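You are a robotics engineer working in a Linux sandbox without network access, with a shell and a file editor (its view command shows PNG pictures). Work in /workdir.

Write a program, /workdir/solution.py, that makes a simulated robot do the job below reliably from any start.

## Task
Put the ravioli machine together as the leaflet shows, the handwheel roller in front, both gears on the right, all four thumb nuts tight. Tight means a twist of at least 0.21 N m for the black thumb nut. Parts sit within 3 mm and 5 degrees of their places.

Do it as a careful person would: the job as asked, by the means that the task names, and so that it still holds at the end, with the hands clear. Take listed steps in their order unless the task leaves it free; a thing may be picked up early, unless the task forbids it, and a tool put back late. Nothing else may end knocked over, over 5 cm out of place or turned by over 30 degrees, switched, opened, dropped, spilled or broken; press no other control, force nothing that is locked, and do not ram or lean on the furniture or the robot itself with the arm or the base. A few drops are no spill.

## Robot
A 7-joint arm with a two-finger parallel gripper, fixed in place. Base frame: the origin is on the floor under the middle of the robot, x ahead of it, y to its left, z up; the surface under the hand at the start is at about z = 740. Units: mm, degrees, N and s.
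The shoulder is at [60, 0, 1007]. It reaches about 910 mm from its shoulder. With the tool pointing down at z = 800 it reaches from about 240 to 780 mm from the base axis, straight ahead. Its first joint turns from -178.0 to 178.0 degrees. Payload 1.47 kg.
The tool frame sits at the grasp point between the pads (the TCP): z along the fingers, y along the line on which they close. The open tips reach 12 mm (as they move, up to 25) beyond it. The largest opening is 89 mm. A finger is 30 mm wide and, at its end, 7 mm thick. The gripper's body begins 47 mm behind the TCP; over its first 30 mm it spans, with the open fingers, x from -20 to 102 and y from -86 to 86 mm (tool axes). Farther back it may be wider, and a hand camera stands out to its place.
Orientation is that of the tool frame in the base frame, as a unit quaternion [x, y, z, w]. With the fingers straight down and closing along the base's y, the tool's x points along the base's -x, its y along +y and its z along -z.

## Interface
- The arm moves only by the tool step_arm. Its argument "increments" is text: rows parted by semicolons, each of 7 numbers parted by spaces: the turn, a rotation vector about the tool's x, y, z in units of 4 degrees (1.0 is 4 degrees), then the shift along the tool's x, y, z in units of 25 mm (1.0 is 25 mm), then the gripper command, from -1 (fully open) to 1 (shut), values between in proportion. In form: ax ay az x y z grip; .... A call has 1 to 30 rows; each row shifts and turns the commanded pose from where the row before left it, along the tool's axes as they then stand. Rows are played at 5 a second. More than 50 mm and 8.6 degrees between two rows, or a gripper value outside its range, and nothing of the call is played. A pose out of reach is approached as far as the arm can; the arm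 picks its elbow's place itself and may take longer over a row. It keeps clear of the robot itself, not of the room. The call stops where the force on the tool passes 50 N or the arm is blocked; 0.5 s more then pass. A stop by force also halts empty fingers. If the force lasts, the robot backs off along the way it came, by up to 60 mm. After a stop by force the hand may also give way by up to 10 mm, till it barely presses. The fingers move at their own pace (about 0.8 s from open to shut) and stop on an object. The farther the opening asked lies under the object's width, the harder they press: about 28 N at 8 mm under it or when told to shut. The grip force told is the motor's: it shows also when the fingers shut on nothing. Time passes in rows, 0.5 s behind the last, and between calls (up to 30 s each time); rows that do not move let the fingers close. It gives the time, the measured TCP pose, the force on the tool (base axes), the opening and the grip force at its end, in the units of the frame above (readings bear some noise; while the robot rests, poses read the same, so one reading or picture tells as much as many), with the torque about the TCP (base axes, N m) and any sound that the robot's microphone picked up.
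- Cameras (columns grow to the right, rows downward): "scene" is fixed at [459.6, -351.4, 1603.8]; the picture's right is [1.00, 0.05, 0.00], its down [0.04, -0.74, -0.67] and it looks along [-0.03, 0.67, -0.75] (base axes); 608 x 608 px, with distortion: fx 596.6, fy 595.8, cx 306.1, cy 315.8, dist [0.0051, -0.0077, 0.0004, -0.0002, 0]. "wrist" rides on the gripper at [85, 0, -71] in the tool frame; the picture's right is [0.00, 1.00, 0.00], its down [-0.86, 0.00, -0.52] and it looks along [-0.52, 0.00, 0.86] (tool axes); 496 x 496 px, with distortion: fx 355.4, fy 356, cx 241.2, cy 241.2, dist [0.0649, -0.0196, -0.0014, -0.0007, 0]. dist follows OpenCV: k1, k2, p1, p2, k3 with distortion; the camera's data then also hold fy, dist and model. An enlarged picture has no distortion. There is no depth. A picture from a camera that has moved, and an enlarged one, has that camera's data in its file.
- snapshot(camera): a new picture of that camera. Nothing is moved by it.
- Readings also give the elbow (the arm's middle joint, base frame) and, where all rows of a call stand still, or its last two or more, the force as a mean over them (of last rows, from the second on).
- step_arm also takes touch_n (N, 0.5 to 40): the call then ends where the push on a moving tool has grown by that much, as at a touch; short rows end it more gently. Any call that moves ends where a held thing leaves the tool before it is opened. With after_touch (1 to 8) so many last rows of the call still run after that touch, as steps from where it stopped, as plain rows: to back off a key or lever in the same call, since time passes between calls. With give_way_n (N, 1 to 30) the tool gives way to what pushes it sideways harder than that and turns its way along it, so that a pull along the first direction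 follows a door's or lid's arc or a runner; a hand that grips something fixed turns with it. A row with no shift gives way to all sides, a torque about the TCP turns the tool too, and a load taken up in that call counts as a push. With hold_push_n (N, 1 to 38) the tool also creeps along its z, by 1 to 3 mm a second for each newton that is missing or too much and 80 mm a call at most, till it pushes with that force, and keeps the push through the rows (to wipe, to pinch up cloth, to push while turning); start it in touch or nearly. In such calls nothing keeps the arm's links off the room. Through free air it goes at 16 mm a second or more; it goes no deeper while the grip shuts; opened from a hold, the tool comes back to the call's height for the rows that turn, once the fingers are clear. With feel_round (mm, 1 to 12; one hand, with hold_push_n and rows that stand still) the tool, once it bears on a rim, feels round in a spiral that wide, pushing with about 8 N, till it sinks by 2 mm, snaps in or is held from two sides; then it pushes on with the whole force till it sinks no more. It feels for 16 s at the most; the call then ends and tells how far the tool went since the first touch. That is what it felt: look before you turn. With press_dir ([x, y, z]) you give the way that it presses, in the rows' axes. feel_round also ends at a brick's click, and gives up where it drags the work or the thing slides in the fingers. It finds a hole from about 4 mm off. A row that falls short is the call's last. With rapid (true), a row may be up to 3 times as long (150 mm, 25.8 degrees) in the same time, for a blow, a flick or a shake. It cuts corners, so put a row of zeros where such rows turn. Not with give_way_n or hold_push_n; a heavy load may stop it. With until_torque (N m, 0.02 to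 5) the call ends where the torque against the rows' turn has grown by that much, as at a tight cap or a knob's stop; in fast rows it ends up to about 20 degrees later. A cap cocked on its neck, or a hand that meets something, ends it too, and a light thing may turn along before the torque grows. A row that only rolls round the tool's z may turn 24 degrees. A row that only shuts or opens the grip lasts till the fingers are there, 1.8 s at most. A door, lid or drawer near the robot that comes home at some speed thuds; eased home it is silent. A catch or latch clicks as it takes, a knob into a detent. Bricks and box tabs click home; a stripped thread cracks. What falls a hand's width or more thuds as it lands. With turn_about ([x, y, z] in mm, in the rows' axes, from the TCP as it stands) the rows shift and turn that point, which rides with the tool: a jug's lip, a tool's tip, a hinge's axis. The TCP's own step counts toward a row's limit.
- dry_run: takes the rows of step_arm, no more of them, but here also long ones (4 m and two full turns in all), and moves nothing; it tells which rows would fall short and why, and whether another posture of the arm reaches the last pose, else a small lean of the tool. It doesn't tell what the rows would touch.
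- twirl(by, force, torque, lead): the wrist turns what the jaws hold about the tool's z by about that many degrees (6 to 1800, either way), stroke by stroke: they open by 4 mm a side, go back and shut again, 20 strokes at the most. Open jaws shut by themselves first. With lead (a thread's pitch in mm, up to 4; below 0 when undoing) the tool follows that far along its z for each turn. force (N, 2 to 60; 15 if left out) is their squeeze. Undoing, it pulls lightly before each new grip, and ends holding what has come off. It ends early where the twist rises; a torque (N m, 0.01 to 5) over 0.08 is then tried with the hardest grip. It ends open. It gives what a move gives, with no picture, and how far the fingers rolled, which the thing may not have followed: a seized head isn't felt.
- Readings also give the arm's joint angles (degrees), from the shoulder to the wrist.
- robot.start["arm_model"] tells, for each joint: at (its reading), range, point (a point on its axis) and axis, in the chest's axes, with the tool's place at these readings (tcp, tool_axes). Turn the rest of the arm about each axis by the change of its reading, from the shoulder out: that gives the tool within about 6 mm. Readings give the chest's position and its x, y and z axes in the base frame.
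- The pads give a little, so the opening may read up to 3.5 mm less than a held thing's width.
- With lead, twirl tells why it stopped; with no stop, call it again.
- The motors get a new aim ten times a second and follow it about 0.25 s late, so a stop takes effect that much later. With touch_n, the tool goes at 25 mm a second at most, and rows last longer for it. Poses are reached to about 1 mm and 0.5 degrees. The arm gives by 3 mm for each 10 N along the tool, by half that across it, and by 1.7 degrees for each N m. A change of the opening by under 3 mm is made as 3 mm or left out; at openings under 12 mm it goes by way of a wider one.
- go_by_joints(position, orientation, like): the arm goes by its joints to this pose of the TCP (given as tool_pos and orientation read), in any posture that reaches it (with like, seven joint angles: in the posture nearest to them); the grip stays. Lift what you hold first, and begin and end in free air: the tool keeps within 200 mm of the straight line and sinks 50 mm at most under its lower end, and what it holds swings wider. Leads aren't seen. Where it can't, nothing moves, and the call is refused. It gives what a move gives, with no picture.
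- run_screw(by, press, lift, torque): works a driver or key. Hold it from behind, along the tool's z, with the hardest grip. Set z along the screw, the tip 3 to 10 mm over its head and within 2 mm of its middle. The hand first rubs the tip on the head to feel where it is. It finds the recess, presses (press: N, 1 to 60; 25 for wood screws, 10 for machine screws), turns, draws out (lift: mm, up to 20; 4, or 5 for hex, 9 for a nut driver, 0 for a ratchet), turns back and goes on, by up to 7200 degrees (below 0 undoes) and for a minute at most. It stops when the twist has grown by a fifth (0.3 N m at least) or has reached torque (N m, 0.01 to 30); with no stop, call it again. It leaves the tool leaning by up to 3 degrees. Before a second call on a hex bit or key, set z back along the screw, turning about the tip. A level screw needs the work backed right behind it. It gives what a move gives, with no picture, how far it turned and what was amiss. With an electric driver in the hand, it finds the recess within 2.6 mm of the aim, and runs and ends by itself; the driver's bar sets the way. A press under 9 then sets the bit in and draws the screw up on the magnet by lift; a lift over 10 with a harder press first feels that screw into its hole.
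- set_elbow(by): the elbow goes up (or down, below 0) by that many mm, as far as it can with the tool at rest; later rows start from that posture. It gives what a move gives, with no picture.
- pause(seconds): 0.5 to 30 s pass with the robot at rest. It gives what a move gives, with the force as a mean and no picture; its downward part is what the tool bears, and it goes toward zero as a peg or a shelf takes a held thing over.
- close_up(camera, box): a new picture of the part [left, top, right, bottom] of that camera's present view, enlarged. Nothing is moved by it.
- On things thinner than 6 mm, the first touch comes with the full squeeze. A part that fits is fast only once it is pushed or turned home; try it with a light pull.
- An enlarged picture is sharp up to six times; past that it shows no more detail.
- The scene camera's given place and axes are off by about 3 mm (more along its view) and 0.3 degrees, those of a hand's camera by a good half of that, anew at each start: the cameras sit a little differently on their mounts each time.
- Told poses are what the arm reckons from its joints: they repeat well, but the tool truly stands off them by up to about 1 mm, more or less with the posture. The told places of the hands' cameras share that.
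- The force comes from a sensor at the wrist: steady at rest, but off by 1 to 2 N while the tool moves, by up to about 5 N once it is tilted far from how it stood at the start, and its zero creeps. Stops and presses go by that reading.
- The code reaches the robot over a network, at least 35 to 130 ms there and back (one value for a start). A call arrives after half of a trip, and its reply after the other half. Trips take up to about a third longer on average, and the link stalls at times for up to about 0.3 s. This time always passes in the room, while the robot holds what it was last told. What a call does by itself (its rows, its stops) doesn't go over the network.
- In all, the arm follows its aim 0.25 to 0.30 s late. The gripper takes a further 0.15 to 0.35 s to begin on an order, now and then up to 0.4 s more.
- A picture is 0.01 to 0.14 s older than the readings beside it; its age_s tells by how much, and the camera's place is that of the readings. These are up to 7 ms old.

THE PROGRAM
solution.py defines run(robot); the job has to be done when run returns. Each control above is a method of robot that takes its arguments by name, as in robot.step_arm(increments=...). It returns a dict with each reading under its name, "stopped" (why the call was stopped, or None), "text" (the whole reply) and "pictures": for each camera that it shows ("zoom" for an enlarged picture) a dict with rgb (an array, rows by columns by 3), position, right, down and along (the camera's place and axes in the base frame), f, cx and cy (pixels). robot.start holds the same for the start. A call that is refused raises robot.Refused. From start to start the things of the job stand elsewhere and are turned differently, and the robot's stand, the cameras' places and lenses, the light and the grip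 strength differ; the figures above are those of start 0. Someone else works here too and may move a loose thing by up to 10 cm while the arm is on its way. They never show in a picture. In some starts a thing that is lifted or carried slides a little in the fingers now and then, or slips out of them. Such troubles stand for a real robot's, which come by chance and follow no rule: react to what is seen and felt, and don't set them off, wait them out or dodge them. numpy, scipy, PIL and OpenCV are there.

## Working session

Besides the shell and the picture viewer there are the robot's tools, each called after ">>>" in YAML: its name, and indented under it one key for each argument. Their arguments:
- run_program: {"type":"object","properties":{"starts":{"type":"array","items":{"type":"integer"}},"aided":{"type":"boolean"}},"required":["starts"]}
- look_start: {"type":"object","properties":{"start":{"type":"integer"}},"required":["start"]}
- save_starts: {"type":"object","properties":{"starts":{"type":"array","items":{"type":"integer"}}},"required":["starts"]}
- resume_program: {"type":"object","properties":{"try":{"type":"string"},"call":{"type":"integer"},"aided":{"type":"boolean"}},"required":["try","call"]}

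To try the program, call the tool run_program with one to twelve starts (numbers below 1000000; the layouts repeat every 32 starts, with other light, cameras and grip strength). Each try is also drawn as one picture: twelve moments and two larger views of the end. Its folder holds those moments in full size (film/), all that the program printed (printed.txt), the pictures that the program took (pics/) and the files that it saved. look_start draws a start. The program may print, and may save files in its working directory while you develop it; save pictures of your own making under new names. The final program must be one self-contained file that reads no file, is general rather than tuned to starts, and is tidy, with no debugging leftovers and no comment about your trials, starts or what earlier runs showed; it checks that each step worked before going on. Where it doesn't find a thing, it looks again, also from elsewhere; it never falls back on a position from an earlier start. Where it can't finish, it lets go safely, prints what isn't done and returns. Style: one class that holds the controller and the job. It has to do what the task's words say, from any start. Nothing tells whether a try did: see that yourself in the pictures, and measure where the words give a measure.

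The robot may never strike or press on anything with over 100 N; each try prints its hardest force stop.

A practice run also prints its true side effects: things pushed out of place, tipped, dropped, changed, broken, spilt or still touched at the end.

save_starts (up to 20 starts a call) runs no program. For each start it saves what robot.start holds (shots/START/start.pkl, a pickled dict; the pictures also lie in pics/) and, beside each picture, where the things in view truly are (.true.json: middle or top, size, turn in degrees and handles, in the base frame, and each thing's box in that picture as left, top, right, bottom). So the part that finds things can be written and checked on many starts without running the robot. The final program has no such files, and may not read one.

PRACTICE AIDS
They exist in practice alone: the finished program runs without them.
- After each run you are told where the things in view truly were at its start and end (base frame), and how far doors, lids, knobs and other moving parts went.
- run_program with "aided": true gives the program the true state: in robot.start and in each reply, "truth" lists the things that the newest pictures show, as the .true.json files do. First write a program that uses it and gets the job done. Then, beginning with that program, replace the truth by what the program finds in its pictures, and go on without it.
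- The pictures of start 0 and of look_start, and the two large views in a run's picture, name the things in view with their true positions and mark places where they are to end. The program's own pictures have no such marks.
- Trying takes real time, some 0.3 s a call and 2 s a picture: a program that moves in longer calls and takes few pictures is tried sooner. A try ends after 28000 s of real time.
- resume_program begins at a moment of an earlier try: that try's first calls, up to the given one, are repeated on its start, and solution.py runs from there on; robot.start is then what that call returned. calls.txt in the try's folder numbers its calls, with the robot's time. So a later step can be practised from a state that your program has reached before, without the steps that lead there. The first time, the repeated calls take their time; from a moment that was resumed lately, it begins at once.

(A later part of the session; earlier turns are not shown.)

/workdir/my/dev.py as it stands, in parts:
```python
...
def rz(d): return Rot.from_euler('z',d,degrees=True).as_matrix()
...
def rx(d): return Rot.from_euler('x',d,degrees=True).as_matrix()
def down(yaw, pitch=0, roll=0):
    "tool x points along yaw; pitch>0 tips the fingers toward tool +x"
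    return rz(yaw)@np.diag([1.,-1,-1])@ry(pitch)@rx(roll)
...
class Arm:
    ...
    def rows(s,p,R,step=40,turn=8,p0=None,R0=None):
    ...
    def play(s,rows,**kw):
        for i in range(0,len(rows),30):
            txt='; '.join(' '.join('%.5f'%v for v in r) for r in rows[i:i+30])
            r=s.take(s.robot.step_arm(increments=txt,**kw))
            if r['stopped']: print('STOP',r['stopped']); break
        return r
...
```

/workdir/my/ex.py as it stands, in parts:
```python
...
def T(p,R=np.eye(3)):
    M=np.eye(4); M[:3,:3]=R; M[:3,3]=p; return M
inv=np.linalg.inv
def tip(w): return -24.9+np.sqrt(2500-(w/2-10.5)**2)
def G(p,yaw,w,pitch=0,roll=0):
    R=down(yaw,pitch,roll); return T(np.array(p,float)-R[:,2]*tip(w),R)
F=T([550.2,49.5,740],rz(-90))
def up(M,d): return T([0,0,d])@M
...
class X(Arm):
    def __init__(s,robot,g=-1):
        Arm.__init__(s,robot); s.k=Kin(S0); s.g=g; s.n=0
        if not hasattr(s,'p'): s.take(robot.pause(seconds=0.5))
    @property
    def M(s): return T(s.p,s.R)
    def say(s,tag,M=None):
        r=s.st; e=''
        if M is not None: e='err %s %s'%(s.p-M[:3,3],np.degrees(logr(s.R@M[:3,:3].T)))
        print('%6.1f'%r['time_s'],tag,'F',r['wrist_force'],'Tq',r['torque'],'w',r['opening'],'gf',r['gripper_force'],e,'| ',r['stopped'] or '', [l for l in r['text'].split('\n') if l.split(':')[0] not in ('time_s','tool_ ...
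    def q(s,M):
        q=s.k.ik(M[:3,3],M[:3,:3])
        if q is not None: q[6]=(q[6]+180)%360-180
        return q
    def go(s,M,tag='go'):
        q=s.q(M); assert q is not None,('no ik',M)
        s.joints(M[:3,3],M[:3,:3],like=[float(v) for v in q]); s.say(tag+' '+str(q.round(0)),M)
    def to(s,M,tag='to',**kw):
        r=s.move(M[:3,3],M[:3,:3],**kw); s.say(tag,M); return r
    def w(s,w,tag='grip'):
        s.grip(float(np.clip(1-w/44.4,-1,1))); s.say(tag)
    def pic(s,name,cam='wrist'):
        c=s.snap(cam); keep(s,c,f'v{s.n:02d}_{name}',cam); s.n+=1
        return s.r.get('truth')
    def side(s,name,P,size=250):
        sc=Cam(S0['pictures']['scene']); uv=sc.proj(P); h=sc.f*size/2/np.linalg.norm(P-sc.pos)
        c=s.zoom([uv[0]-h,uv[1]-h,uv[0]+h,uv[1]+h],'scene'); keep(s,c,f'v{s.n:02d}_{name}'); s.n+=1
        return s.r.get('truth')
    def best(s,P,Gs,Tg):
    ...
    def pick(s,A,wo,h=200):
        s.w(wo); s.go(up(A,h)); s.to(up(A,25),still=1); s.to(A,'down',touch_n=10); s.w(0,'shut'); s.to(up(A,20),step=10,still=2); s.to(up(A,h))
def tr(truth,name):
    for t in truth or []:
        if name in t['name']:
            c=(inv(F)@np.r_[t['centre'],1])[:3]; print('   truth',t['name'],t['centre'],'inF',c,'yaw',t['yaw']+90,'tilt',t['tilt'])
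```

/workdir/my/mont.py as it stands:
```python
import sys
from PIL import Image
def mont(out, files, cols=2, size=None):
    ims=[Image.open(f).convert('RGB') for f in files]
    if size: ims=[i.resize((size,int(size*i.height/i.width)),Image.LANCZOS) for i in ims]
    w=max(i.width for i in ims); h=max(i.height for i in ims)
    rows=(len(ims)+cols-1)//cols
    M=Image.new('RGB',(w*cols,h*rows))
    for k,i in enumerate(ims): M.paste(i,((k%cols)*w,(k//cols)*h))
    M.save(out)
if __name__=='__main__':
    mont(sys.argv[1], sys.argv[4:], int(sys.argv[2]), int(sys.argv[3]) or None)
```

```bash
cd /workdir/my; sed -e "s/\"joints allow[^\"]*\"//; s/stopped in row \([0-9]*\): the force on the tool changed by as much as was asked; the commanded pose now lies on the row's line, as far along as the tool got/TOUCH\1/g" ../runs/008_start6/printed.txt | grep -v truth | cut -c1-200; python3 mont.py a.png 3 496 ../runs/008_start6/v0[0-8]*.png
```

```text
   3.4 go [  0. -16.   0. 128.   0.  68.   0.] F [0.1, -0.1, 0.3] Tq [0.01, 0.02, -0.01] w 88.9 gf 0.1 err [-0.6 -0.   0.1] [ 0.   -0.11  0.  ] |   []
   4.3 zero F [0.2, -0.1, 0.1] Tq [0.0, 0.04, -0.01] w 88.9 gf 0.0 err [0.2 0.2 0.1] [-0.11  0.    0.11] |   ['mean force: [0.17, -0.09, 0.11]', ]
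   5.1 zero F [0.0, -0.1, 0.1] Tq [0.01, 0.01, -0.01] w 88.9 gf 0.1 err [0.2 0.2 0.1] [-0.11  0.    0.11] |   ['mean force: [0.16, -0.12, 0.11]', ]
   5.9 50mm F [-0.2, 0.0, 0.4] Tq [-0.01, -0.03, 0.0] w 88.9 gf 0.1 err [50.7  0.   0.5] [-0.11  0.23  0.11] |   []
   6.7 back F [0.0, 0.4, 0.4] Tq [-0.07, 0.01, -0.01] w 88.9 gf 0.0 err [ 0.1  0.1 -0.1] [-0.11 -0.11  0.11] |   []
   7.5 zero F [0.0, 0.1, 0.2] Tq [-0.03, 0.01, -0.01] w 88.9 gf 0.1 err [ 0.5  0.3 -0.1] [-0.11  0.    0.11] |   ['mean force: [0.15, 0.15, 0.06]', ]
   9.4 grip F [0.1, 0.2, 0.2] Tq [-0.04, 0.02, -0.01] w 20.5 gf 0.1  |   ['mean force: [0.14, 0.16, 0.08]', ]
  12.2 go [-52.  35.   0.  68.   0.  77.   3.] F [-0.3, -0.2, -0.2] Tq [0.02, -0.04, -0.01] w 20.0 gf 0.0 err [1.22 1.24 0.01] [ 0.21  0.15 -0.03] |   []
  14.8 to F [0.2, 0.1, -0.2] Tq [-0.02, 0.04, -0.01] w 20.0 gf 0.0 err [-0.38 -2.16  0.01] [-0.11 -0.2  -0.03] |   []
  16.4 down F [0.1, 0.0, 0.2] Tq [-0.01, 0.01, -0.01] w 20.0 gf 0.0 err [-0.08  0.64  0.61] [-0.11 -0.2  -0.03] |   []
  17.8 shut F [-1.2, 1.2, 3.8] Tq [0.01, 0.03, 0.02] w 2.9 gf 25.1  |   ['mean force: [-0.02, 0.13, 0.4]', ]
  19.2 to F [0.1, 0.2, -1.7] Tq [-0.1, 0.12, -0.01] w 2.9 gf 25.4 err [-0.08  0.44  0.11] [ 0.16  0.3  -0.13] |   ['mean force: [-0.03, 0.34, -1.49]', ]
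  20.9 to F [0.0, 0.1, -1.9] Tq [-0.08, 0.1, -0.01] w 2.9 gf 25.3 err [ 0.22  0.74 -0.69] [-0.05 -0.1   0.08] |   []
  23.6 go [  7. -14.   0. 130.   0.  64.  97.] F [0.0, 0.1, -1.3] Tq [-0.01, 0.13, 0.0] w 2.9 gf 25.2 err [0.2  0.5  0.01] [-0.    0.16  0.16] |   []
  25.4 to F [0.0, -0.1, -1.5] Tq [0.02, 0.12, -0.02] w 2.9 gf 25.1 err [ 0.1  -0.2  -0.19] [ 0.08 -0.08 -0.32] |   []
STOP TOUCH1
  27.1 down F [0.2, 0.3, -1.4] Tq [-0.05, 0.15, 0.0] w 2.9 gf 25.3 err [ 0.2  -1.    5.81] [0.   0.   0.16] |  TOUCH1 [, "TOUCH1"]
  28.1 rest F [0.0, 0.5, -0.2] Tq [0.04, 0.11, -0.01] w 2.9 gf 25.4 err [ 0.5  -0.1   5.71] [ 0.   -0.16  0.16] |   ['mean force: [-0.05, 0.15, -0.19]', ]
  29.4 grip F [-0.1, 0.2, 0.1] Tq [-0.04, 0.0, 0.0] w 14.1 gf 0.1  |   ['mean force: [0.02, 0.23, 0.01]', ]
  30.3 to F [0.0, 0.3, -0.2] Tq [-0.05, 0.01, -0.01] w 14.1 gf 0.0 err [-0.6  -0.2  -0.59] [ 0.   -0.16  0.16] |   []
  31.5 grip F [-0.2, 0.2, 0.1] Tq [-0.03, -0.02, 0.0] w 0.0 gf 22.6  |   ['mean force: [-0.06, 0.03, 0.06]', ]
  33.9 go [  7. -14.   0. 163. -12.  11.  18.] F [0.1, 0.7, -0.1] Tq [-0.08, 0.03, -0.04] w 0.0 gf 22.8 err [0.1  0.   0.26] [-0.15 -0.17  0.21] |   []
  35.2 to F [-7.8, 1.4, 12.2] Tq [-0.04, -0.13, -0.03] w 0.0 gf 21.6 err [-1.2   1.1   2.76] [ 0.23 -0.17  0.04] |   []
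STOP TOUCH1
  36.2 push F [-1.1, 0.2, 5.9] Tq [-0.01, -0.08, 0.0] w 0.0 gf 22.1 err [-26.1    0.8    3.66] [ 0.25 -0.17 -0.07] |  TOUCH1 [, "TOUCH1"]
[[   0.      1.     -0.     -0.8 ]
 [   0.94   -0.      0.34 -119.3 ]
 [   0.34   -0.     -0.94   46.2 ]
 [   0.      0.      0.      1.  ]]
  37.2 to F [-10.1, 2.3, 6.7] Tq [0.0, 0.08, 0.02] w 0.0 gf 21.8 err [-5.6   0.7  -4.54] [0.09 0.77 0.13] |   []
  39.5 to F [0.1, 0.3, -0.3] Tq [-0.03, 0.01, -0.03] w 0.0 gf 22.6 err [ 3.3  -1.    1.36] [ 0.02 -0.15 -0.11] |   []
  41.0 grip F [0.0, 0.2, 0.1] Tq [-0.03, 0.02, -0.04] w 36.1 gf 0.1  |   ['mean force: [0.2, 0.29, -0.05]', ]
  43.3 go [ 51.   2.   0. 114.  -0.  64. -61.] F [0.2, 0.0, 0.2] Tq [0.01, 0.03, -0.01] w 36.1 gf 0.1 err [-0.2   0.6   0.14] [-0.03  0.16  0.02] |   []
  45.1 to F [-0.1, -0.5, 0.2] Tq [0.05, 0.01, -0.01] w 36.1 gf 0.0 err [ 0.8  -0.6  -0.16] [-0.03  0.16 -0.08] |   []
  46.8 down F [-0.1, 0.0, 0.1] Tq [0.01, -0.01, 0.0] w 36.1 gf 0.0 err [ 0.4  -0.2   0.24] [-0.16 -0.44 -0.08] |   []
  48.0 shut F [-0.2, 0.1, 0.4] Tq [-0.02, -0.02, 0.0] w 25.3 gf 27.9  |   ['mean force: [-0.11, -0.04, 0.37]', ]
  49.4 to F [-0.3, 0.0, -0.1] Tq [0.01, -0.04, -0.03] w 25.3 gf 27.4 err [-0.2   0.3   0.34] [ 0.25 -0.03 -0.08] |   ['mean force: [-0.13, -0.14, -0.2]', ]
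  51.0 to F [0.4, -0.3, -0.3] Tq [0.04, 0.08, -0.02] w 24.9 gf 1.9 err [ 0.1  -0.1  -0.16] [-0.1   0.06  0.43] |   []
  53.3 go [ 15.  12.   0. 100.   0.  68.  15.] F [0.1, 0.1, -0.2] Tq [-0.01, 0.02, -0.01] w 24.9 gf 27.6 err [ 0.7  -0.7   0.74] [ 0.   -0.11  0.23] |   []
  54.7 to F [0.1, -0.3, -0.4] Tq [0.05, 0.02, -0.01] w 24.9 gf 27.8 err [-0.6   1.   -0.26] [ 0.    0.11 -0.34] |   ['mean force: [0.49, -0.28, -0.79]', ]
STOP TOUCH2
  57.8 down F [-0.2, -0.1, 0.7] Tq [-0.01, 0.05, -0.02] w 24.9 gf 27.9 err [-0.3   0.3   7.14] [0.   0.11 0.11] |  TOUCH2 [, "TOUCH2"]
  59.0 grip F [0.1, -0.1, -0.3] Tq [0.01, 0.02, -0.01] w 35.6 gf 0.1  |   ['mean force: [0.18, -0.05, -0.13]', ]
  60.4 to F [-0.4, 0.4, -0.2] Tq [-0.07, -0.03, -0.01] w 35.6 gf 0.0 err [-0.8  -0.5   0.44] [0.   0.11 0.11] |   []
  61.2 grip F [0.1, 0.2, -0.2] Tq [-0.04, 0.03, -0.01] w 35.6 gf 0.1  |   ['mean force: [0.05, 0.21, -0.15]', ]
  63.0 go [ 27. -23.   0. 138.   0.  64.   9.] F [-0.3, 0.0, -0.1] Tq [-0.01, -0.04, -0.01] w 35.6 gf 0.0 err [-0.2  -0.4   0.24] [ 0.08  0.24 -0.05] |   []
  64.8 to F [0.0, 0.3, 0.0] Tq [-0.04, 0.0, -0.01] w 35.6 gf 0.0 err [ 0.8  -0.7  -0.36] [-0.23 -0.04 -0.05] |   []
  66.4 down F [0.1, 0.1, 0.1] Tq [-0.02, 0.02, -0.01] w 35.6 gf 0.1 err [0.2  0.8  0.84] [-0.1  -0.13 -0.05] |   []
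  67.6 shut F [0.3, 0.5, 0.6] Tq [-0.05, 0.01, -0.01] w 24.9 gf 27.9  |   ['mean force: [0.14, 0.17, 0.35]', ]
  69.0 to F [0.0, 0.2, -0.1] Tq [-0.03, 0.0, -0.01] w 24.9 gf 27.7 err [ 0.5  -0.4  -0.06] [-0.05  0.34 -0.05] |   ['mean force: [-0.03, -0.05, 0.08]', ]
STOP stopped in row 5: the held thing left the tool; the commanded pose is now the measured one
  70.5 to F [-0.3, -0.4, 0.1] Tq [0.04, -0.02, -0.01] w 0.0 gf 22.9 err [ -0.8    0.2  -22.86] [ 0.26 -0.19  0.06] |  stopped in row 5: the held thing left the tool; the commanded pose is now the meas
  72.8 go [ -4.   9.   0. 104.   0.  67.  -4.] F [0.1, 0.0, -0.2] Tq [0.0, 0.02, -0.01] w 0.0 gf 22.6 err [-0.8   1.    0.34] [-0.11 -0.23 -0.11] |   []
  75.0 to F [-0.1, -0.1, 0.0] Tq [0.02, -0.01, -0.01] w 0.0 gf 22.5 err [ 0.4  -1.1  -0.46] [ 0.    0.11 -0.11] |   ['mean force: [0.08, 0.02, -0.18]', ]
STOP TOUCH1
  76.7 down F [-0.2, 0.3, 1.4] Tq [-0.04, 0.05, -0.01] w 0.0 gf 22.2 err [ 0.7  -0.9  37.24] [ 0.    0.11 -0.11] |  TOUCH1 [, "TOUCH1"]
  78.3 grip F [0.3, -0.3, 0.0] Tq [0.03, 0.05, -0.02] w 36.1 gf 0.0  |   ['mean force: [0.17, 0.03, 0.59]', ]
  79.8 to F [0.1, 0.0, -0.3] Tq [0.0, 0.02, -0.02] w 36.1 gf 0.0 err [-0.5   0.2  -0.06] [0.11 0.11 0.23] |   []
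  80.6 grip F [0.1, -0.2, 0.0] Tq [0.03, 0.02, -0.02] w 36.1 gf 0.1  |   ['mean force: [0.15, -0.05, -0.1]', ]
  82.6 go [ 57.  29.   0.  77.   0.  74. -29.] F [-0.1, 0.0, 0.1] Tq [0.01, 0.0, -0.02] w 36.1 gf 0.1 err [-0.7   0.4  -0.36] [ 0.08 -0.08  0.11] |   []
  84.4 to F [0.3, 0.0, -0.4] Tq [-0.01, 0.04, -0.02] w 36.1 gf 0.1 err [ 0.6  -1.1  -0.06] [-0.23  0.25 -0.13] |   []
  86.0 down F [0.3, -0.1, 0.2] Tq [0.01, 0.06, -0.01] w 36.1 gf 0.1 err [0.2  0.5  0.34] [ 0.24 -0.09 -0.13] |   []
  87.5 shut F [0.0, 0.0, 0.3] Tq [0.01, 0.03, -0.01] w 24.9 gf 27.7  |   ['mean force: [0.17, -0.07, 0.23]', ]
  88.9 to F [0.2, -0.1, -0.5] Tq [0.01, 0.03, -0.02] w 24.9 gf 27.8 err [-0.3  -0.3   0.14] [-0.08  0.08 -0.13] |   ['mean force: [-0.02, -0.24, -0.31]', ]
  90.5 to F [-0.4, 0.3, -0.5] Tq [-0.04, -0.05, -0.01] w 24.9 gf 27.6 err [-1.   -0.1  -1.26] [-0.31  0.34 -0.13] |   []
  93.0 go [ 16.   2.   0. 112.   0.  65.  16.] F [0.0, 0.3, -0.1] Tq [-0.05, 0.0, -0.01] w 24.9 gf 28.1 err [ 0.3   1.4  -0.36] [0.11 0.23 0.23] |   []
  95.2 to F [0.2, -0.2, 0.0] Tq [0.02, 0.03, -0.01] w 24.9 gf 27.8 err [ 0.1  -1.7   0.14] [-0.23 -0.23 -0.34] |   ['mean force: [0.45, -0.12, -0.33]', ]
  98.1 down F [0.5, -1.4, 3.6] Tq [-0.05, 0.02, -0.02] w 24.9 gf 28.1 err [ 0.3  -0.1   2.64] [ 0.11 -0.11  0.23] |   []
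  99.7 grip F [0.4, 0.1, -0.1] Tq [-0.02, 0.07, -0.01] w 35.6 gf 0.0  |   ['mean force: [0.31, 0.07, 0.02]', ]
 101.1 to F [-0.1, 0.5, -0.5] Tq [-0.07, 0.01, -0.02] w 35.6 gf 0.0 err [-0.7   0.2  -1.36] [0.11 0.23 0.23] |   []
 102.0 grip F [0.1, 0.2, 0.1] Tq [-0.02, 0.03, -0.02] w 35.6 gf 0.0  |   ['mean force: [0.17, 0.15, 0.03]', ]
 104.0 go [ -8. -21.   0. 137.  -0.  64. -45.] F [0.1, 0.1, -0.2] Tq [-0.01, 0.02, -0.02] w 35.6 gf 0.2 err [-0.4  -0.4   0.24] [ 0.25 -0.04 -0.02] |   []
 105.8 to F [0.1, 0.1, 0.0] Tq [-0.01, 0.03, 0.0] w 35.6 gf 0.0 err [ 0.   -0.2   0.54] [-0.25  0.04 -0.02] |   []
 107.4 down F [0.1, 0.0, 0.3] Tq [0.0, 0.02, -0.01] w 35.6 gf 0.0 err [ 0.    0.   -0.46] [-0.25  0.04 -0.02] |   []
 108.9 shut F [0.1, 0.0, 0.4] Tq [0.0, 0.01, -0.02] w 24.9 gf 27.7  |   ['mean force: [0.12, 0.0, 0.28]', ]
 110.5 to F [0.0, 0.2, -0.3] Tq [-0.03, 0.01, -0.03] w 24.9 gf 27.6 err [ 1.   -0.1   0.04] [ 0.15 -0.07 -0.02] |   ['mean force: [-0.04, 0.12, -0.31]', ]
 112.1 to F [0.1, -0.1, -0.5] Tq [0.02, 0.01, -0.02] w 24.9 gf 28.0 err [-1.   -0.8   0.14] [ 0.15 -0.07 -0.02] |   []
 113.7 go [ -4.  -1.   0. 116.   0.  65.  -4.] F [0.3, 0.1, -0.2] Tq [-0.02, 0.05, -0.02] w 24.9 gf 27.0 err [ 0.3   0.1  -0.06] [ 0.11 -0.23  0.  ] |   []
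 115.1 to F [-0.1, -0.1, -0.3] Tq [0.0, 0.01, -0.01] w 24.9 gf 28.0 err [-0.3   0.   -0.06] [-0.23  0.11  0.11] |   ['mean force: [0.62, -0.23, -0.57]', ]
STOP TOUCH2
 118.3 down F [0.1, -0.2, 1.2] Tq [0.04, 0.08, -0.01] w 24.9 gf 27.7 err [0.1  0.1  4.44] [-0.23  0.11  0.11] |  TOUCH2 [, "TOUCH2"]
 119.5 grip F [0.1, -0.2, 0.3] Tq [0.04, 0.03, -0.01] w 35.6 gf 0.0  |   ['mean force: [0.27, -0.21, 0.37]', ]
 120.9 to F [0.1, 0.2, 0.2] Tq [-0.05, 0.02, -0.02] w 35.6 gf 0.1 err [-0.5  -1.   -0.06] [0.23 0.   0.11] |   []
```

View /workdir/my/a.png

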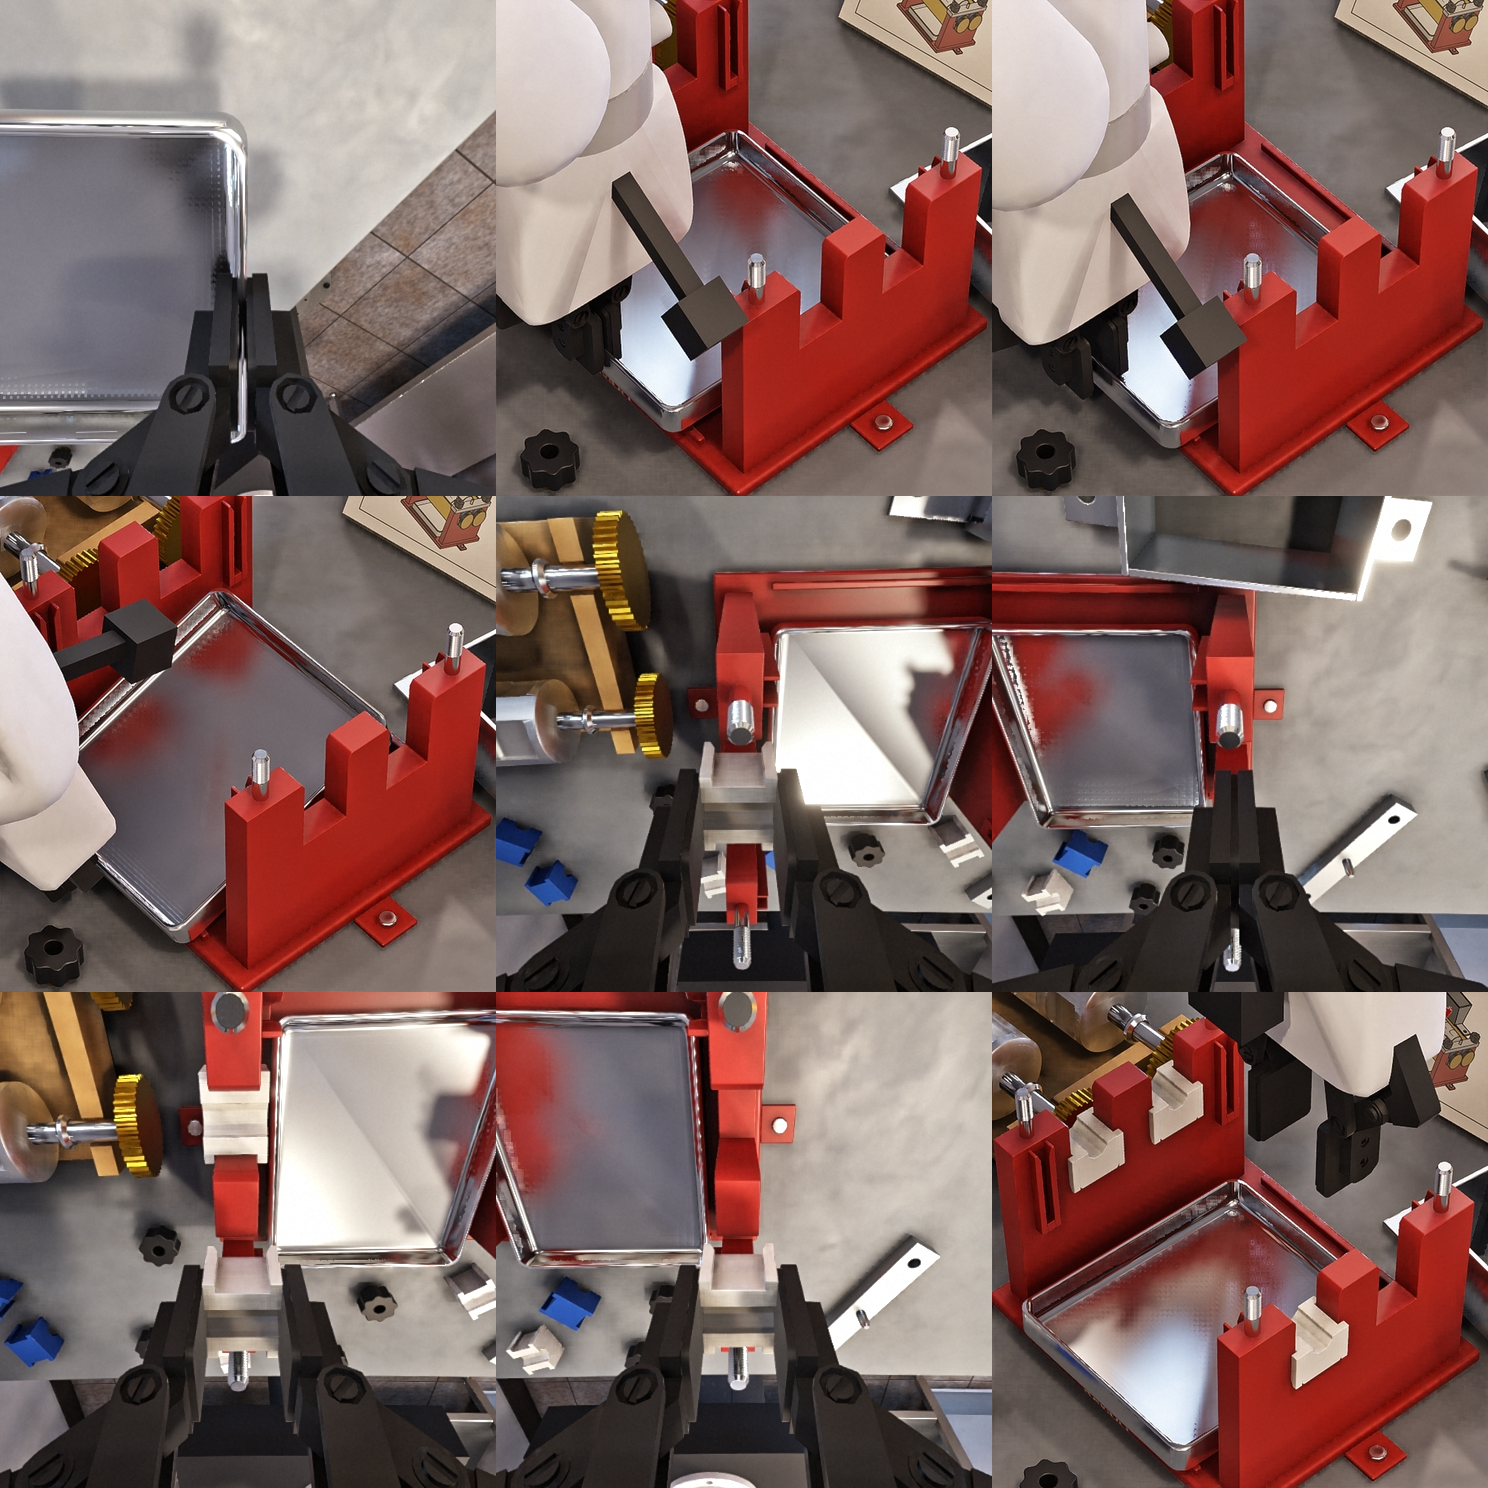

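```bash
cd /workdir/my; python3 - <<'E'
s=open('ex.py').read()
s=s.replace("""    @property
    def M(s)""","""        s.cmd=s.M
    def move(s,p,R=None,step=40,turn=8,still=0,**kw):
        r=s.play(s.rows(p,R,step,turn,s.cmd[:3,3],s.cmd[:3,:3])+[[0]*6+[s.g]]*still,**kw)
        s.cmd=T(p,R)
        if r['stopped']: s.play([[0]*6+[s.g]]); s.cmd=s.M
        return r
    @property
    def M(s)""")
s=s.replace("s.say(tag+' '+str(q.round(0)),M)","s.cmd=M; s.say(tag+' '+str(q.round(0)),M)")
s=s.replace("'| ',r['stopped'] or '', ","")
s=s.replace("if l.split(':')[0] not in (","if not l.startswith('joints allow') and l.split(':')[0] not in (")
open('ex.py','w').write(s)
E
tail -3 ../runs/008_start6/calls.txt | cut -c1-200
cat > ../solution.py <<'E'
import sys; sys.path.insert(0,'/workdir/my')
from ex import *
def run(robot):
    a=X(robot,1-36/44.4)
    a.w(0)
    C=F@G([0,-112,16],90,0,pitch=10)
    a.go(up(C,200)); a.to(up(C,20)); a.to(C,touch_n=5); a.to(F@T([0,25,0])@inv(F)@C,'push',touch_n=6); print((inv(F)@a.M)[:3,3])
    a.to(C);tr(a.side('pan',F[:3,3]+[0,0,40]),'pan');  a.to(up(C,220))
    for (x,y,yaw),(sx,sy) in zip([(354,143,-72)],[(1,1)]):
        P=T([x,y,740],rz(yaw)); A,B=a.best(P,[G([0,0,8],90,25)],F@T([85*sx,26.5*sy,76]))
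        a.pick(A,36); a.go(up(B,130)); a.to(up(B,52),still=2); a.to(up(B,-2),'down',touch_n=6)
        a.w(36); a.to(up(B,130)); 
    # plain roller
    P=T([632,293,776],rz(-87))@T([-7.5,0,0]); g=G([0,0,-14],0,52)
    a.pick(P@g,64); a.play([[0]*6+[a.g]]*4); a.say('weight'); tr(a.pic('plain'),'roller')
    B=F@T([0,26.5,98])@g
    a.go(up(B,130)); a.to(up(B,40),still=2); a.pic('plain'); a.to(up(B,-2),'down',touch_n=8); a.w(60); a.to(up(B,130))
    tr(a.side('plain',F[:3,3]+[0,0,70],300),'roller')
    P=T([552,303,776],rz(-87))@T([7,0,0]); R=rx(38)@down(0); g=T(R[:,2]*(5-tip(54)),R)
    A=P@g; Ap=A@T([0,0,-40])
    a.w(58); a.go(up(Ap,150)); a.to(Ap,still=2); a.to(A,'in',touch_n=6); a.side('hand',P[:3,3],300); a.w(0); a.to(up(A,20),step=10,still=3); a.to(up(A,220)); tr(a.pic('hand'),'roller')
    B=F@T([0,-26.5,98])@g
    a.go(up(B,130)); a.to(up(B,58),still=2); a.pic('hand'); a.to(up(B,-2),'down',touch_n=8); tr(a.side('hand',F[:3,3]+[0,0,70],300),'roller');a.w(58); a.to(B@T([0,0,-40]),step=10); a.to(up(a.cmd,100))
    tr(a.side('hand',F[:3,3]+[0,0,70],300),'roller')
E
```

```text
80 119.5 s step_arm
81 120.9 s step_arm
82 121.0 s close_up
```

>>> resume_program:
  try: "008_start6"
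  call: 82
  aided: true

```text
start 6: the program ran to its end; ended at 203 s after 54 calls; force stops 0; side effects: none; picture: runs/009_start6/film.png
truly, at the start (base frame, mm): white lower bearing middle [363.0, 374.0, 751.0], turned 22.0 degrees; blue upper bearing middle [367.0, 314.0, 751.0], turned -70.0 degrees; white lower bearing middle [375.0, 159.0, 751.0], turned -72.0 degrees; blue upper bearing middle [549.0, 553.0, 751.0], turned -67.0 degrees; white lower bearing middle [392.0, 516.0, 751.0], turned -4.0 degrees; blue upper bearing middle [422.0, 333.0, 751.0], turned -33.0 degrees; white lower bearing middle [420.0, -51.0, 751.0], turned -53.0 degrees; blue upper bearing middle [407.0, 101.0, 751.0], turned 137.0 degrees; handwheel roller middle [552.0, 303.0, 776.0], turned -87.0 degrees; plain roller middle [632.0, 293.0, 776.0], turned -87.0 degrees; catch pan middle [514.0, -460.0, 750.0], turned -55.0 degrees; yellow finger guard middle [614.0, -253.0, 771.0], turned -104.0 degrees; clamp bar middle [432.0, -284.0, 754.0], turned -58.0 degrees; yellow finger guard middle [653.0, -263.0, 771.0], turned -104.0 degrees; clamp bar middle [396.0, -138.0, 754.0], turned -122.0 degrees; filling hopper middle [664.0, -44.0, 772.0], turned 84.0 degrees
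truly, at the end (base frame, mm): white lower bearing middle [577.0, 135.0, 827.0], turned -90.0 degrees; blue upper bearing middle [367.0, 314.0, 751.0], turned -70.0 degrees; white lower bearing middle [577.0, -35.0, 827.0], turned -90.0 degrees; blue upper bearing middle [549.0, 553.0, 751.0], turned -67.0 degrees; white lower bearing middle [524.0, 135.0, 827.0], turned -90.0 degrees; blue upper bearing middle [422.0, 333.0, 751.0], turned -33.0 degrees; white lower bearing middle [523.0, -35.0, 827.0], turned -90.0 degrees; blue upper bearing middle [407.0, 101.0, 751.0], turned 137.0 degrees; handwheel roller middle [524.0, 56.0, 838.0], turned -90.0 degrees; plain roller middle [577.0, 42.0, 838.0], turned -90.0 degrees; catch pan middle [551.0, 50.0, 758.0], turned -90.0 degrees; yellow finger guard middle [614.0, -253.0, 771.0], turned -104.0 degrees; clamp bar middle [432.0, -284.0, 754.0], turned -58.0 degrees; yellow finger guard middle [653.0, -263.0, 771.0], turned -104.0 degrees; clamp bar middle [396.0, -138.0, 754.0], turned -122.0 degrees; filling hopper middle [664.0, -44.0, 772.0], turned 84.0 degrees
 -0.2] Tq [0.01, -0.01, -0.02] w 60.1 gf 0.0  ['mean force: [-0.2, 0.08, -0.04]']
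 174.8 to F [-0.2, -0.1, -0.3] Tq [0.01, -0.01, -0.02] w 60.1 gf 0.0 err [-0.9  -0.2   0.76] [-0.    0.16 -0.  ] []
   truth handwheel roller [552.0, 303.0, 776.0] inF [-253.5    1.8   36. ] yaw 3.0 tilt 2
   truth plain roller [577.0, 42.0, 838.0] inF [ 7.5 26.8 98. ] yaw 0.0 tilt 4
 176.3 grip F [-0.2, -0.2, -0.2] Tq [0.03, -0.02, -0.03] w 57.2 gf 0.1  ['mean force: [-0.19, -0.08, -0.2]']
 178.4 go [ 36.  -2.   0. 130. -48.  27. 162.] F [-0.2, 0.6, -0.1] Tq [-0.07, -0.02, -0.09] w 57.2 gf 0.1 err [-0.14  0.44  0.05] [-0.    0.03 -0.  ] []
 181.0 to F [-0.1, 0.2, 0.0] Tq [-0.02, 0.01, -0.06] w 57.2 gf 0.0 err [-0.04 -0.26 -0.25] [0.07 0.11 0.03] ['mean force: [0.07, 0.29, -0.08]']
 183.2 in F [0.1, 0.6, -0.1] Tq [-0.07, 0.02, -0.08] w 57.2 gf 0.1 err [ 0.77 -0.15  0.37] [0.07 0.11 0.03] []
 185.1 grip F [0.0, 0.6, 0.0] Tq [-0.07, 0.04, -0.07] w 51.7 gf 27.7  ['mean force: [-0.23, 0.55, -0.06]']
 186.7 to F [0.1, 0.3, -4.4] Tq [-0.06, 0.04, -0.07] w 51.7 gf 27.5 err [ 0.07 -0.35 -0.33] [-0.11  0.28  0.05] ['mean force: [0.05, 0.21, -4.28]']
 189.2 to F [0.0, 0.2, -4.2] Tq [-0.04, 0.04, -0.04] w 51.7 gf 27.1 err [ 0.07  1.35 -0.43] [-0.13 -0.   -0.13] []
   truth handwheel roller [551.0, 305.0, 996.0] inF [-255.5    0.8  256. ] yaw 3.0 tilt 2
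   truth plain roller [577.0, 42.0, 838.0] inF [ 7.5 26.8 98. ] yaw 0.0 tilt 4
 192.3 go [  5. -22.   0. 153. -16.  12. 110.] F [0.0, -0.1, -4.0] Tq [-0.02, 0.06, -0.03] w 51.7 gf 28.0 err [ 0.05  0.2  -0.23] [-0.31  0.05 -0.11] []
 193.8 to F [0.0, 0.3, -4.0] Tq [-0.06, 0.08, -0.06] w 51.7 gf 27.8 err [-0.15  0.3  -0.23] [-0.33  0.03 -0.03] ['mean force: [0.12, 0.23, -4.27]']
 197.1 down F [0.1, -0.3, -1.7] Tq [0.29, 0.0, 0.0] w 51.7 gf 28.1 err [0.15 0.4  1.37] [-0.13 -0.13 -0.13] []
   truth handwheel roller [523.0, 57.0, 838.0] inF [ -7.5 -27.2  98. ] yaw 0.0 tilt 2
   truth plain roller [577.0, 42.0, 838.0] inF [ 7.5 26.8 98. ] yaw 0.0 tilt 4
 199.1 grip F [-0.3, 0.2, -0.1] Tq [-0.02, -0.04, -0.05] w 58.1 gf 0.0  ['mean force: [-0.21, 0.23, -0.84]']
 201.6 to F [0.1, 0.1, -0.2] Tq [0.0, 0.02, -0.04] w 58.1 gf 0.1 err [-0.22 -0.5  -0.35] [-0.08  0.13 -0.03] []
 202.8 to F [-0.2, 0.1, -0.4] Tq [0.0, -0.05, -0.04] w 58.1 gf 0.0 err [-1.02 -0.2  -0.05] [ 0.05  0.21 -0.15] []
   truth handwheel roller [524.0, 56.0, 838.0] inF [ -6.5 -26.2  98. ] yaw 0.0 tilt 5
   truth plain roller [577.0, 42.0, 838.0] inF [ 7.5 26.8 98. ] yaw 0.0 tilt 4
```

```bash
cd /workdir/my; cat > pp <<'E'
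#!/bin/bash
sed -e "s/stopped in row \([0-9]*\): the force on the tool changed by as much as was asked; the commanded pose now lies on the row's line, as far along as the tool got/TOUCH\1/g" ../runs/$1*/printed.txt | cut -c1-${2:-170}
E
chmod +x pp; ./pp 009 | head -42; python3 mont.py a.png 3 496 ../runs/009_start6/v0[0-8]*.png
```

```text
 122.2 grip F [0.0, -0.1, 0.1] Tq [0.03, 0.01, -0.01] w 0.0 gf 22.7  ['mean force: [0.05, -0.09, 0.01]']
 123.6 go [  8. -26.   0. 142.  -2.  54.   9.] F [0.0, 0.4, -0.2] Tq [-0.05, 0.02, -0.03] w 0.0 gf 22.7 err [ 0.06  0.4  -0.32] [-0.32  0.02 -0.26] []
 125.4 to F [-0.1, 0.1, -0.2] Tq [-0.02, 0.0, -0.02] w 0.0 gf 22.5 err [0.06 0.1  0.28] [ 0.13  0.02 -0.22] []
 126.8 to F [-0.1, -0.1, 0.2] Tq [0.02, 0.01, -0.02] w 0.0 gf 22.8 err [-0.34  0.4   0.28] [ 0.13 -0.1  -0.22] []
 128.4 push F [-2.3, 0.7, 0.3] Tq [-0.02, 0.09, -0.02] w 0.0 gf 22.2 err [-1.54  0.2  -1.22] [ 0.13  0.24 -0.22] []
[ -0.2 -92.7  38.4]
 129.3 to F [0.0, 0.1, -0.2] Tq [-0.01, 0.02, -0.03] w 0.0 gf 22.8 err [ 0.46 -0.1   0.28] [ 0.14 -0.21 -0.33] []
   truth catch pan [551.0, 50.0, 758.0] inF [-0.5  0.8 18. ] yaw 0.0 tilt 0
 131.2 to F [0.7, 0.4, 0.1] Tq [-0.06, 0.12, -0.04] w 0.0 gf 22.3 err [-0.14 -0.2   0.48] [ 0.13 -0.21 -0.22] []
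 132.4 grip F [0.1, 0.3, -0.3] Tq [-0.04, 0.02, -0.04] w 36.1 gf 0.0  ['mean force: [0.18, 0.34, -0.35]']
 133.6 go [ 26. -28.   0. 143.   0.  66.   8.] F [0.1, 0.3, 0.3] Tq [-0.03, 0.03, -0.02] w 36.1 gf 0.0 err [-0.6   0.2   0.34] [-0.32 -0.17  0.06] []
 135.4 to F [0.0, -0.1, 0.1] Tq [0.01, 0.01, -0.02] w 36.1 gf 0.0 err [-0.6   0.1  -0.36] [-0.02  0.11 -0.17] []
 137.0 down F [0.2, 0.2, 0.3] Tq [-0.03, 0.03, -0.01] w 36.1 gf 0.1 err [-0.3  -0.3   0.14] [-0.02  0.11 -0.05] []
 138.5 shut F [0.3, 0.1, 0.6] Tq [-0.03, 0.04, -0.01] w 24.9 gf 27.9  ['mean force: [0.12, 0.2, 0.47]']
 139.9 to F [0.2, 0.2, -0.3] Tq [-0.04, 0.03, -0.03] w 24.9 gf 28.0 err [ 0.   -0.3   0.14] [ 0.    0.   -0.17] ['mean force: [-0.1, 0.26, -0.23]']
 141.5 to F [0.4, 0.4, 0.5] Tq [-0.06, 0.08, -0.01] w 24.9 gf 27.7 err [ 0.   -0.1   0.44] [ 0.    0.   -0.05] []
 143.1 go [ -4.   9.   0. 104.   0.  67.  -4.] F [0.8, 0.1, 0.1] Tq [-0.02, 0.12, -0.02] w 24.9 gf 27.9 err [ 0.3  -1.4   0.04] [ 0.    0.34 -0.23] []
 144.5 to F [0.0, 0.1, -0.4] Tq [-0.01, 0.01, -0.02] w 24.9 gf 28.0 err [-0.4   0.2   0.14] [ 0.    0.11 -0.11] ['mean force: [0.45, 0.19, -0.55]']
 147.3 down F [-1.7, -0.1, 3.5] Tq [0.01, 0.06, 0.01] w 24.9 gf 27.6 err [0.   0.   2.24] [ 0.    0.   -0.11] []
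 148.9 grip F [0.0, -0.2, 0.3] Tq [0.03, 0.01, -0.01] w 35.6 gf 0.1  ['mean force: [0.06, -0.16, 0.35]']
 150.5 to F [-0.1, -0.1, 0.2] Tq [0.03, -0.01, -0.02] w 35.6 gf 0.1 err [-0.1  -0.3   0.74] [ 0.    0.   -0.11] []
 151.9 grip F [0.0, -0.1, -0.2] Tq [0.02, 0.01, -0.02] w 64.5 gf 0.0  ['mean force: [0.0, -0.16, 0.08]']
 155.0 go [ 28.  37.   0.  62.   0.  81. 115.] F [0.2, -0.2, 0.0] Tq [0.03, 0.02, -0.01] w 64.5 gf 0.1 err [-0.11  0.41 -0.14] [ 0.08  0.08 -0.  ] []
 156.8 to F [-0.1, -0.2, -0.3] Tq [0.03, 0.0, -0.02] w 64.5 gf 0.2 err [-0.21 -0.69 -0.14] [ 0.08  0.08 -0.  ] []
 158.5 down F [0.1, 0.1, 0.3] Tq [-0.01, 0.03, -0.01] w 64.5 gf 0.0 err [ 0.19  0.31 -0.24] [ 0.08  0.08 -0.  ] []
 160.2 shut F [0.1, 0.0, 0.2] Tq [0.06, 0.01, 0.0] w 51.7 gf 27.4  ['mean force: [0.02, 0.04, 0.23]']
 161.7 to F [0.1, 0.3, -3.6] Tq [-0.01, 0.04, -0.02] w 51.7 gf 27.0 err [-0.21  0.31 -0.04] [ 0.08  0.08 -0.  ] ['mean force: [-0.03, 0.1, -3.7]']
 163.4 to F [-0.1, 0.1, -3.1] Tq [0.02, -0.01, -0.02] w 51.7 gf 27.7 err [-0.41  0.11  0.86] [ 0.16  0.   -0.  ] []
 164.8 weight F [-0.2, -0.2, -3.7] Tq [0.05, -0.02, -0.02] w 51.7 gf 27.6  ['mean force: [-0.17, 0.09, -3.75]']
   truth handwheel roller [552.0, 303.0, 776.0] inF [-253.5    1.8   36. ] yaw 3.0 tilt 2
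   truth plain roller [632.0, 293.0, 976.0] inF [-243.5   81.8  236. ] yaw 3.0 tilt 2
 167.4 go [  5.   9.   0. 104.   0.  67.  95.] F [0.3, 0.2, -3.6] Tq [0.0, 0.06, -0.03] w 51.7 gf 27.4 err [ 0.6  -0.   -0.14] [-0.08  0.24 -0.  ] []
 169.8 to F [0.1, -0.1, -3.6] Tq [0.05, 0.02, -0.02] w 51.7 gf 27.5 err [-0.1   0.9  -0.14] [-0.08  0.24  0.08] ['mean force: [0.18, -0.01, -3.82]']
 172.2 down F [0.2, 0.5, -1.4] Tq [0.11, -0.02, -0.02] w 51.7 gf 27.6 err [0.1  0.3  1.46] [-0.    0.16  0.08] []
 173.4 grip F [-0.1, -0.1, -0.2] Tq [0.01, -0.01, -0.02] w 60.1 gf 0.0  ['mean force: [-0.2, 0.08, -0.04]']
 174.8 to F [-0.2, -0.1, -0.3] Tq [0.01, -0.01, -0.02] w 60.1 gf 0.0 err [-0.9  -0.2   0.76] [-0.    0.16 -0.  ] []
   truth handwheel roller [552.0, 303.0, 776.0] inF [-253.5    1.8   36. ] yaw 3.0 tilt 2
   truth plain roller [577.0, 42.0, 838.0] inF [ 7.5 26.8 98. ] yaw 0.0 tilt 4
 176.3 grip F [-0.2, -0.2, -0.2] Tq [0.03, -0.02, -0.03] w 57.2 gf 0.1  ['mean force: [-0.19, -0.08, -0.2]']
 178.4 go [ 36.  -2.   0. 130. -48.  27. 162.] F [-0.2, 0.6, -0.1] Tq [-0.07, -0.02, -0.09] w 57.2 gf 0.1 err [-0.14  0.44  0.05] [-0.    0.03 -0.  ] []
 181.0 to F [-0.1, 0.2, 0.0] Tq [-0.02, 0.01, -0.06] w 57.2 gf 0.0 err [-0.04 -0.26 -0.25] [0.07 0.11 0.03] ['mean force: [0.07, 0.29, -0.08]']
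 183.2 in F [0.1, 0.6, -0.1] Tq [-0.07, 0.02, -0.08] w 57.2 gf 0.1 err [ 0.77 -0.15  0.37] [0.07 0.11 0.03] []
```

View /workdir/my/a.png

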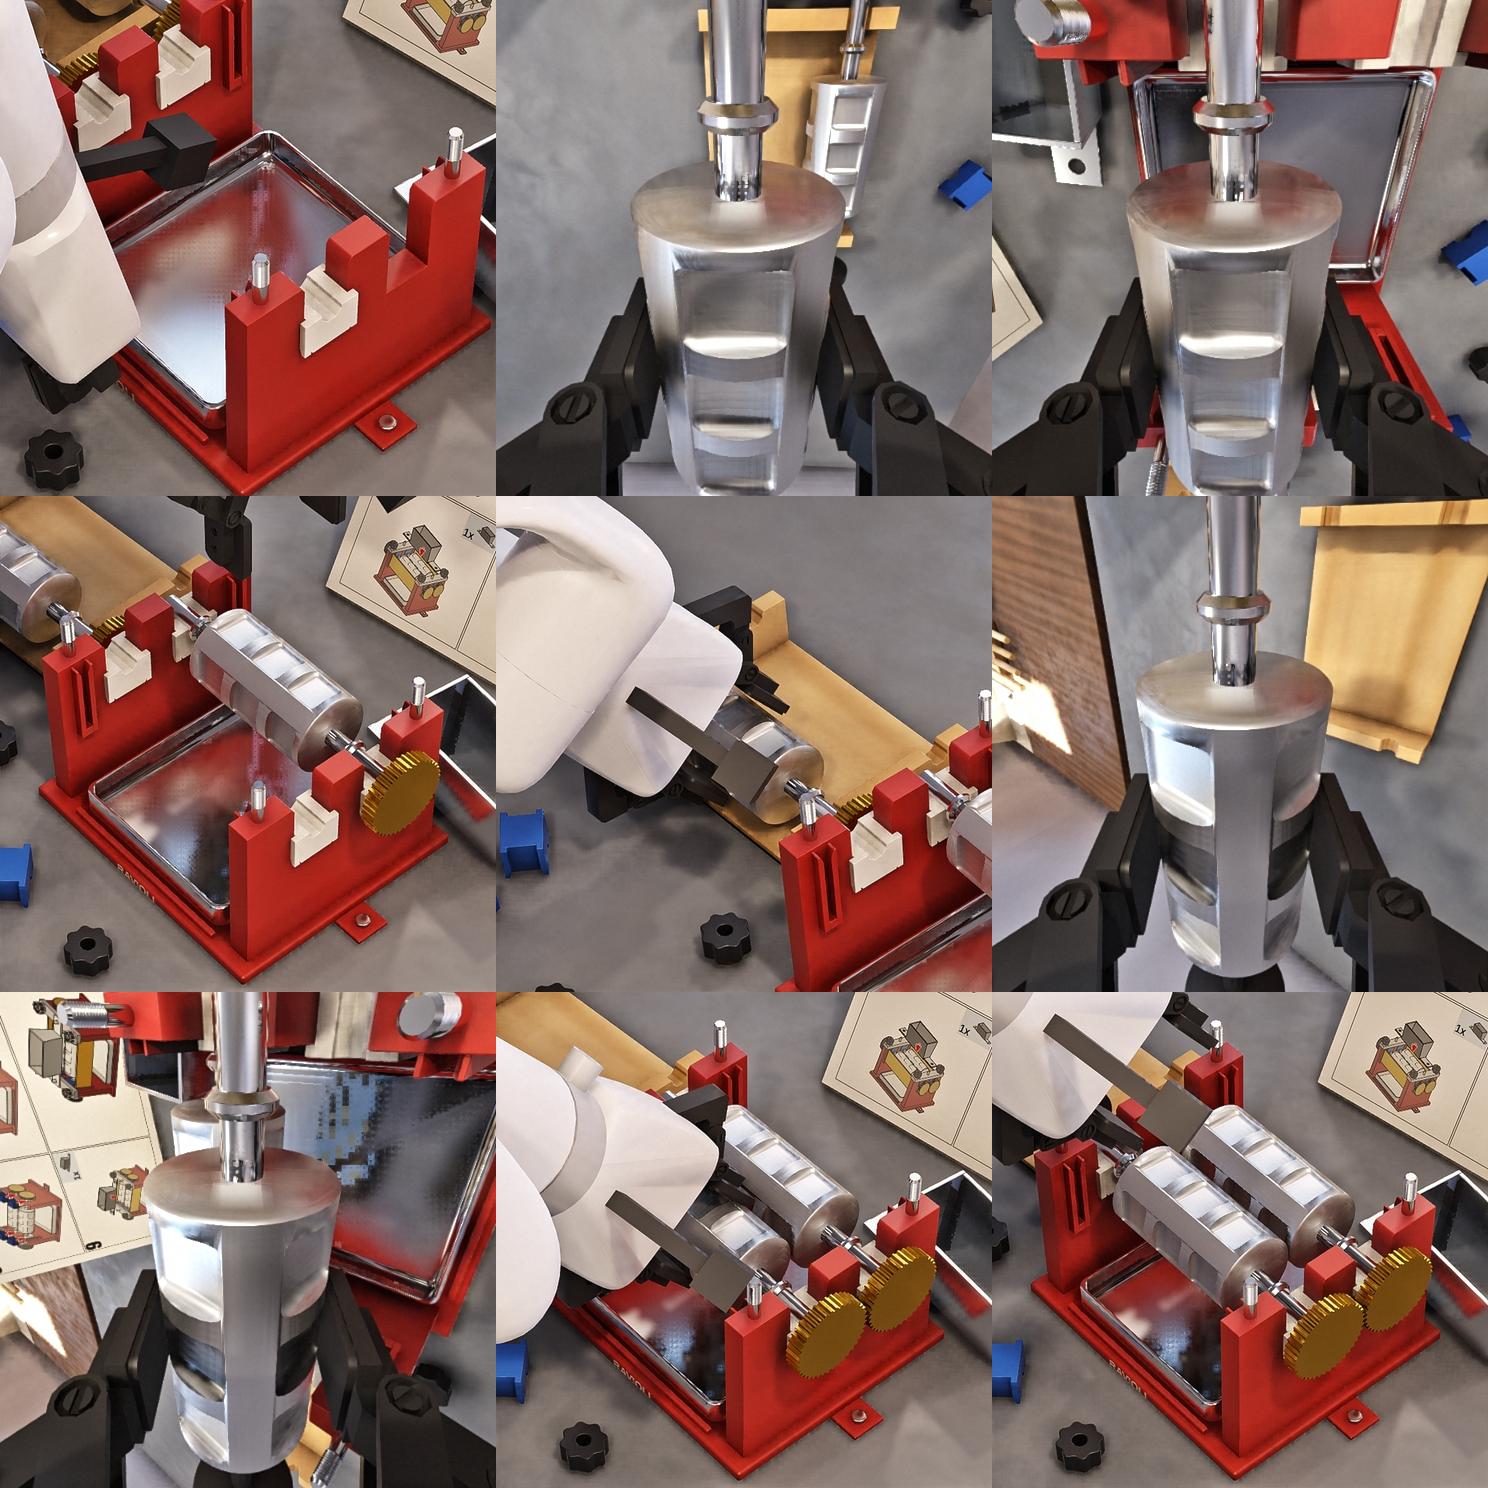

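```bash
cd /workdir/my; tail -1 ../runs/009_start6/calls.txt | cut -c1-200
cat > ../solution.py <<'E'
import sys; sys.path.insert(0,'/workdir/my')
from ex import *
def run(robot):
    a=X(robot,1-58/44.4)
    def press(P,yaw):
        a.w(0); C=F@G(P,yaw,0)
        if abs(a.q(C)[6])>100: C=F@G(P,yaw+180,0)
        a.go(up(C,40)); a.to(up(C,16)); a.to(up(C,-4),'press',touch_n=8); a.to(up(C,100))
    for (x,y,yaw),(sx,sy) in zip([(367,314,-70),(549,553,-67),(422,333,-33),(407,101,137)],[(-1,1),(1,1),(-1,-1),(1,-1)]):
        P=T([x,y,740],rz(yaw)); A,B=a.best(P,[G([0,0,14],90,25)],F@T([85*sx,26.5*sy,98]))
        a.pick(A,36); a.go(up(B,130)); a.to(up(B,30),still=2); a.pic('blue'); a.to(up(B,13.5),'down',touch_n=6)
        a.w(33); a.to(up(B,100)); 
    tr(a.side('blue',F[:3,3]+[0,0,70]),'blue')
    press([85,26.5,120],90)
    for (x,y),sy in zip([(653,-263),(614,-253)],(1,-1)):
        P=T([x,y,746],rz(-104)); A,B=a.best(P,[G([0,0,38],0,4)],F@T([0,60*sy,68]))
        a.pick(A,20); a.go(up(B,130)); a.to(up(B,56),still=2); a.pic('guard'); a.to(up(B,10),'down',touch_n=6)
        a.w(12); a.to(up(B,100)); 
    tr(a.side('guard',F[:3,3]+[0,0,70]),'guard')
    for (x,y,yaw),sx in zip([(432,-284,-58),(396,-138,-122)],(1,-1)):
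        P=T([x,y,740],rz(yaw)); A,B=a.best(P,[G([0,0,3.5],90,24)],F@T([85*sx,0,120]))
        a.pick(A,36); a.go(up(B,130)); a.to(up(B,36),still=2); a.pic('bar'); a.to(up(B,-2),'down',touch_n=6)
        a.w(34); a.to(up(B,100)); 
    tr(a.side('bar',F[:3,3]+[0,0,70]),'bar')
    a.go(T([330,100,960],down(0,25))); tr(a.pic('nuts'),'nut')
E
```

```text
136 202.9 s close_up
```

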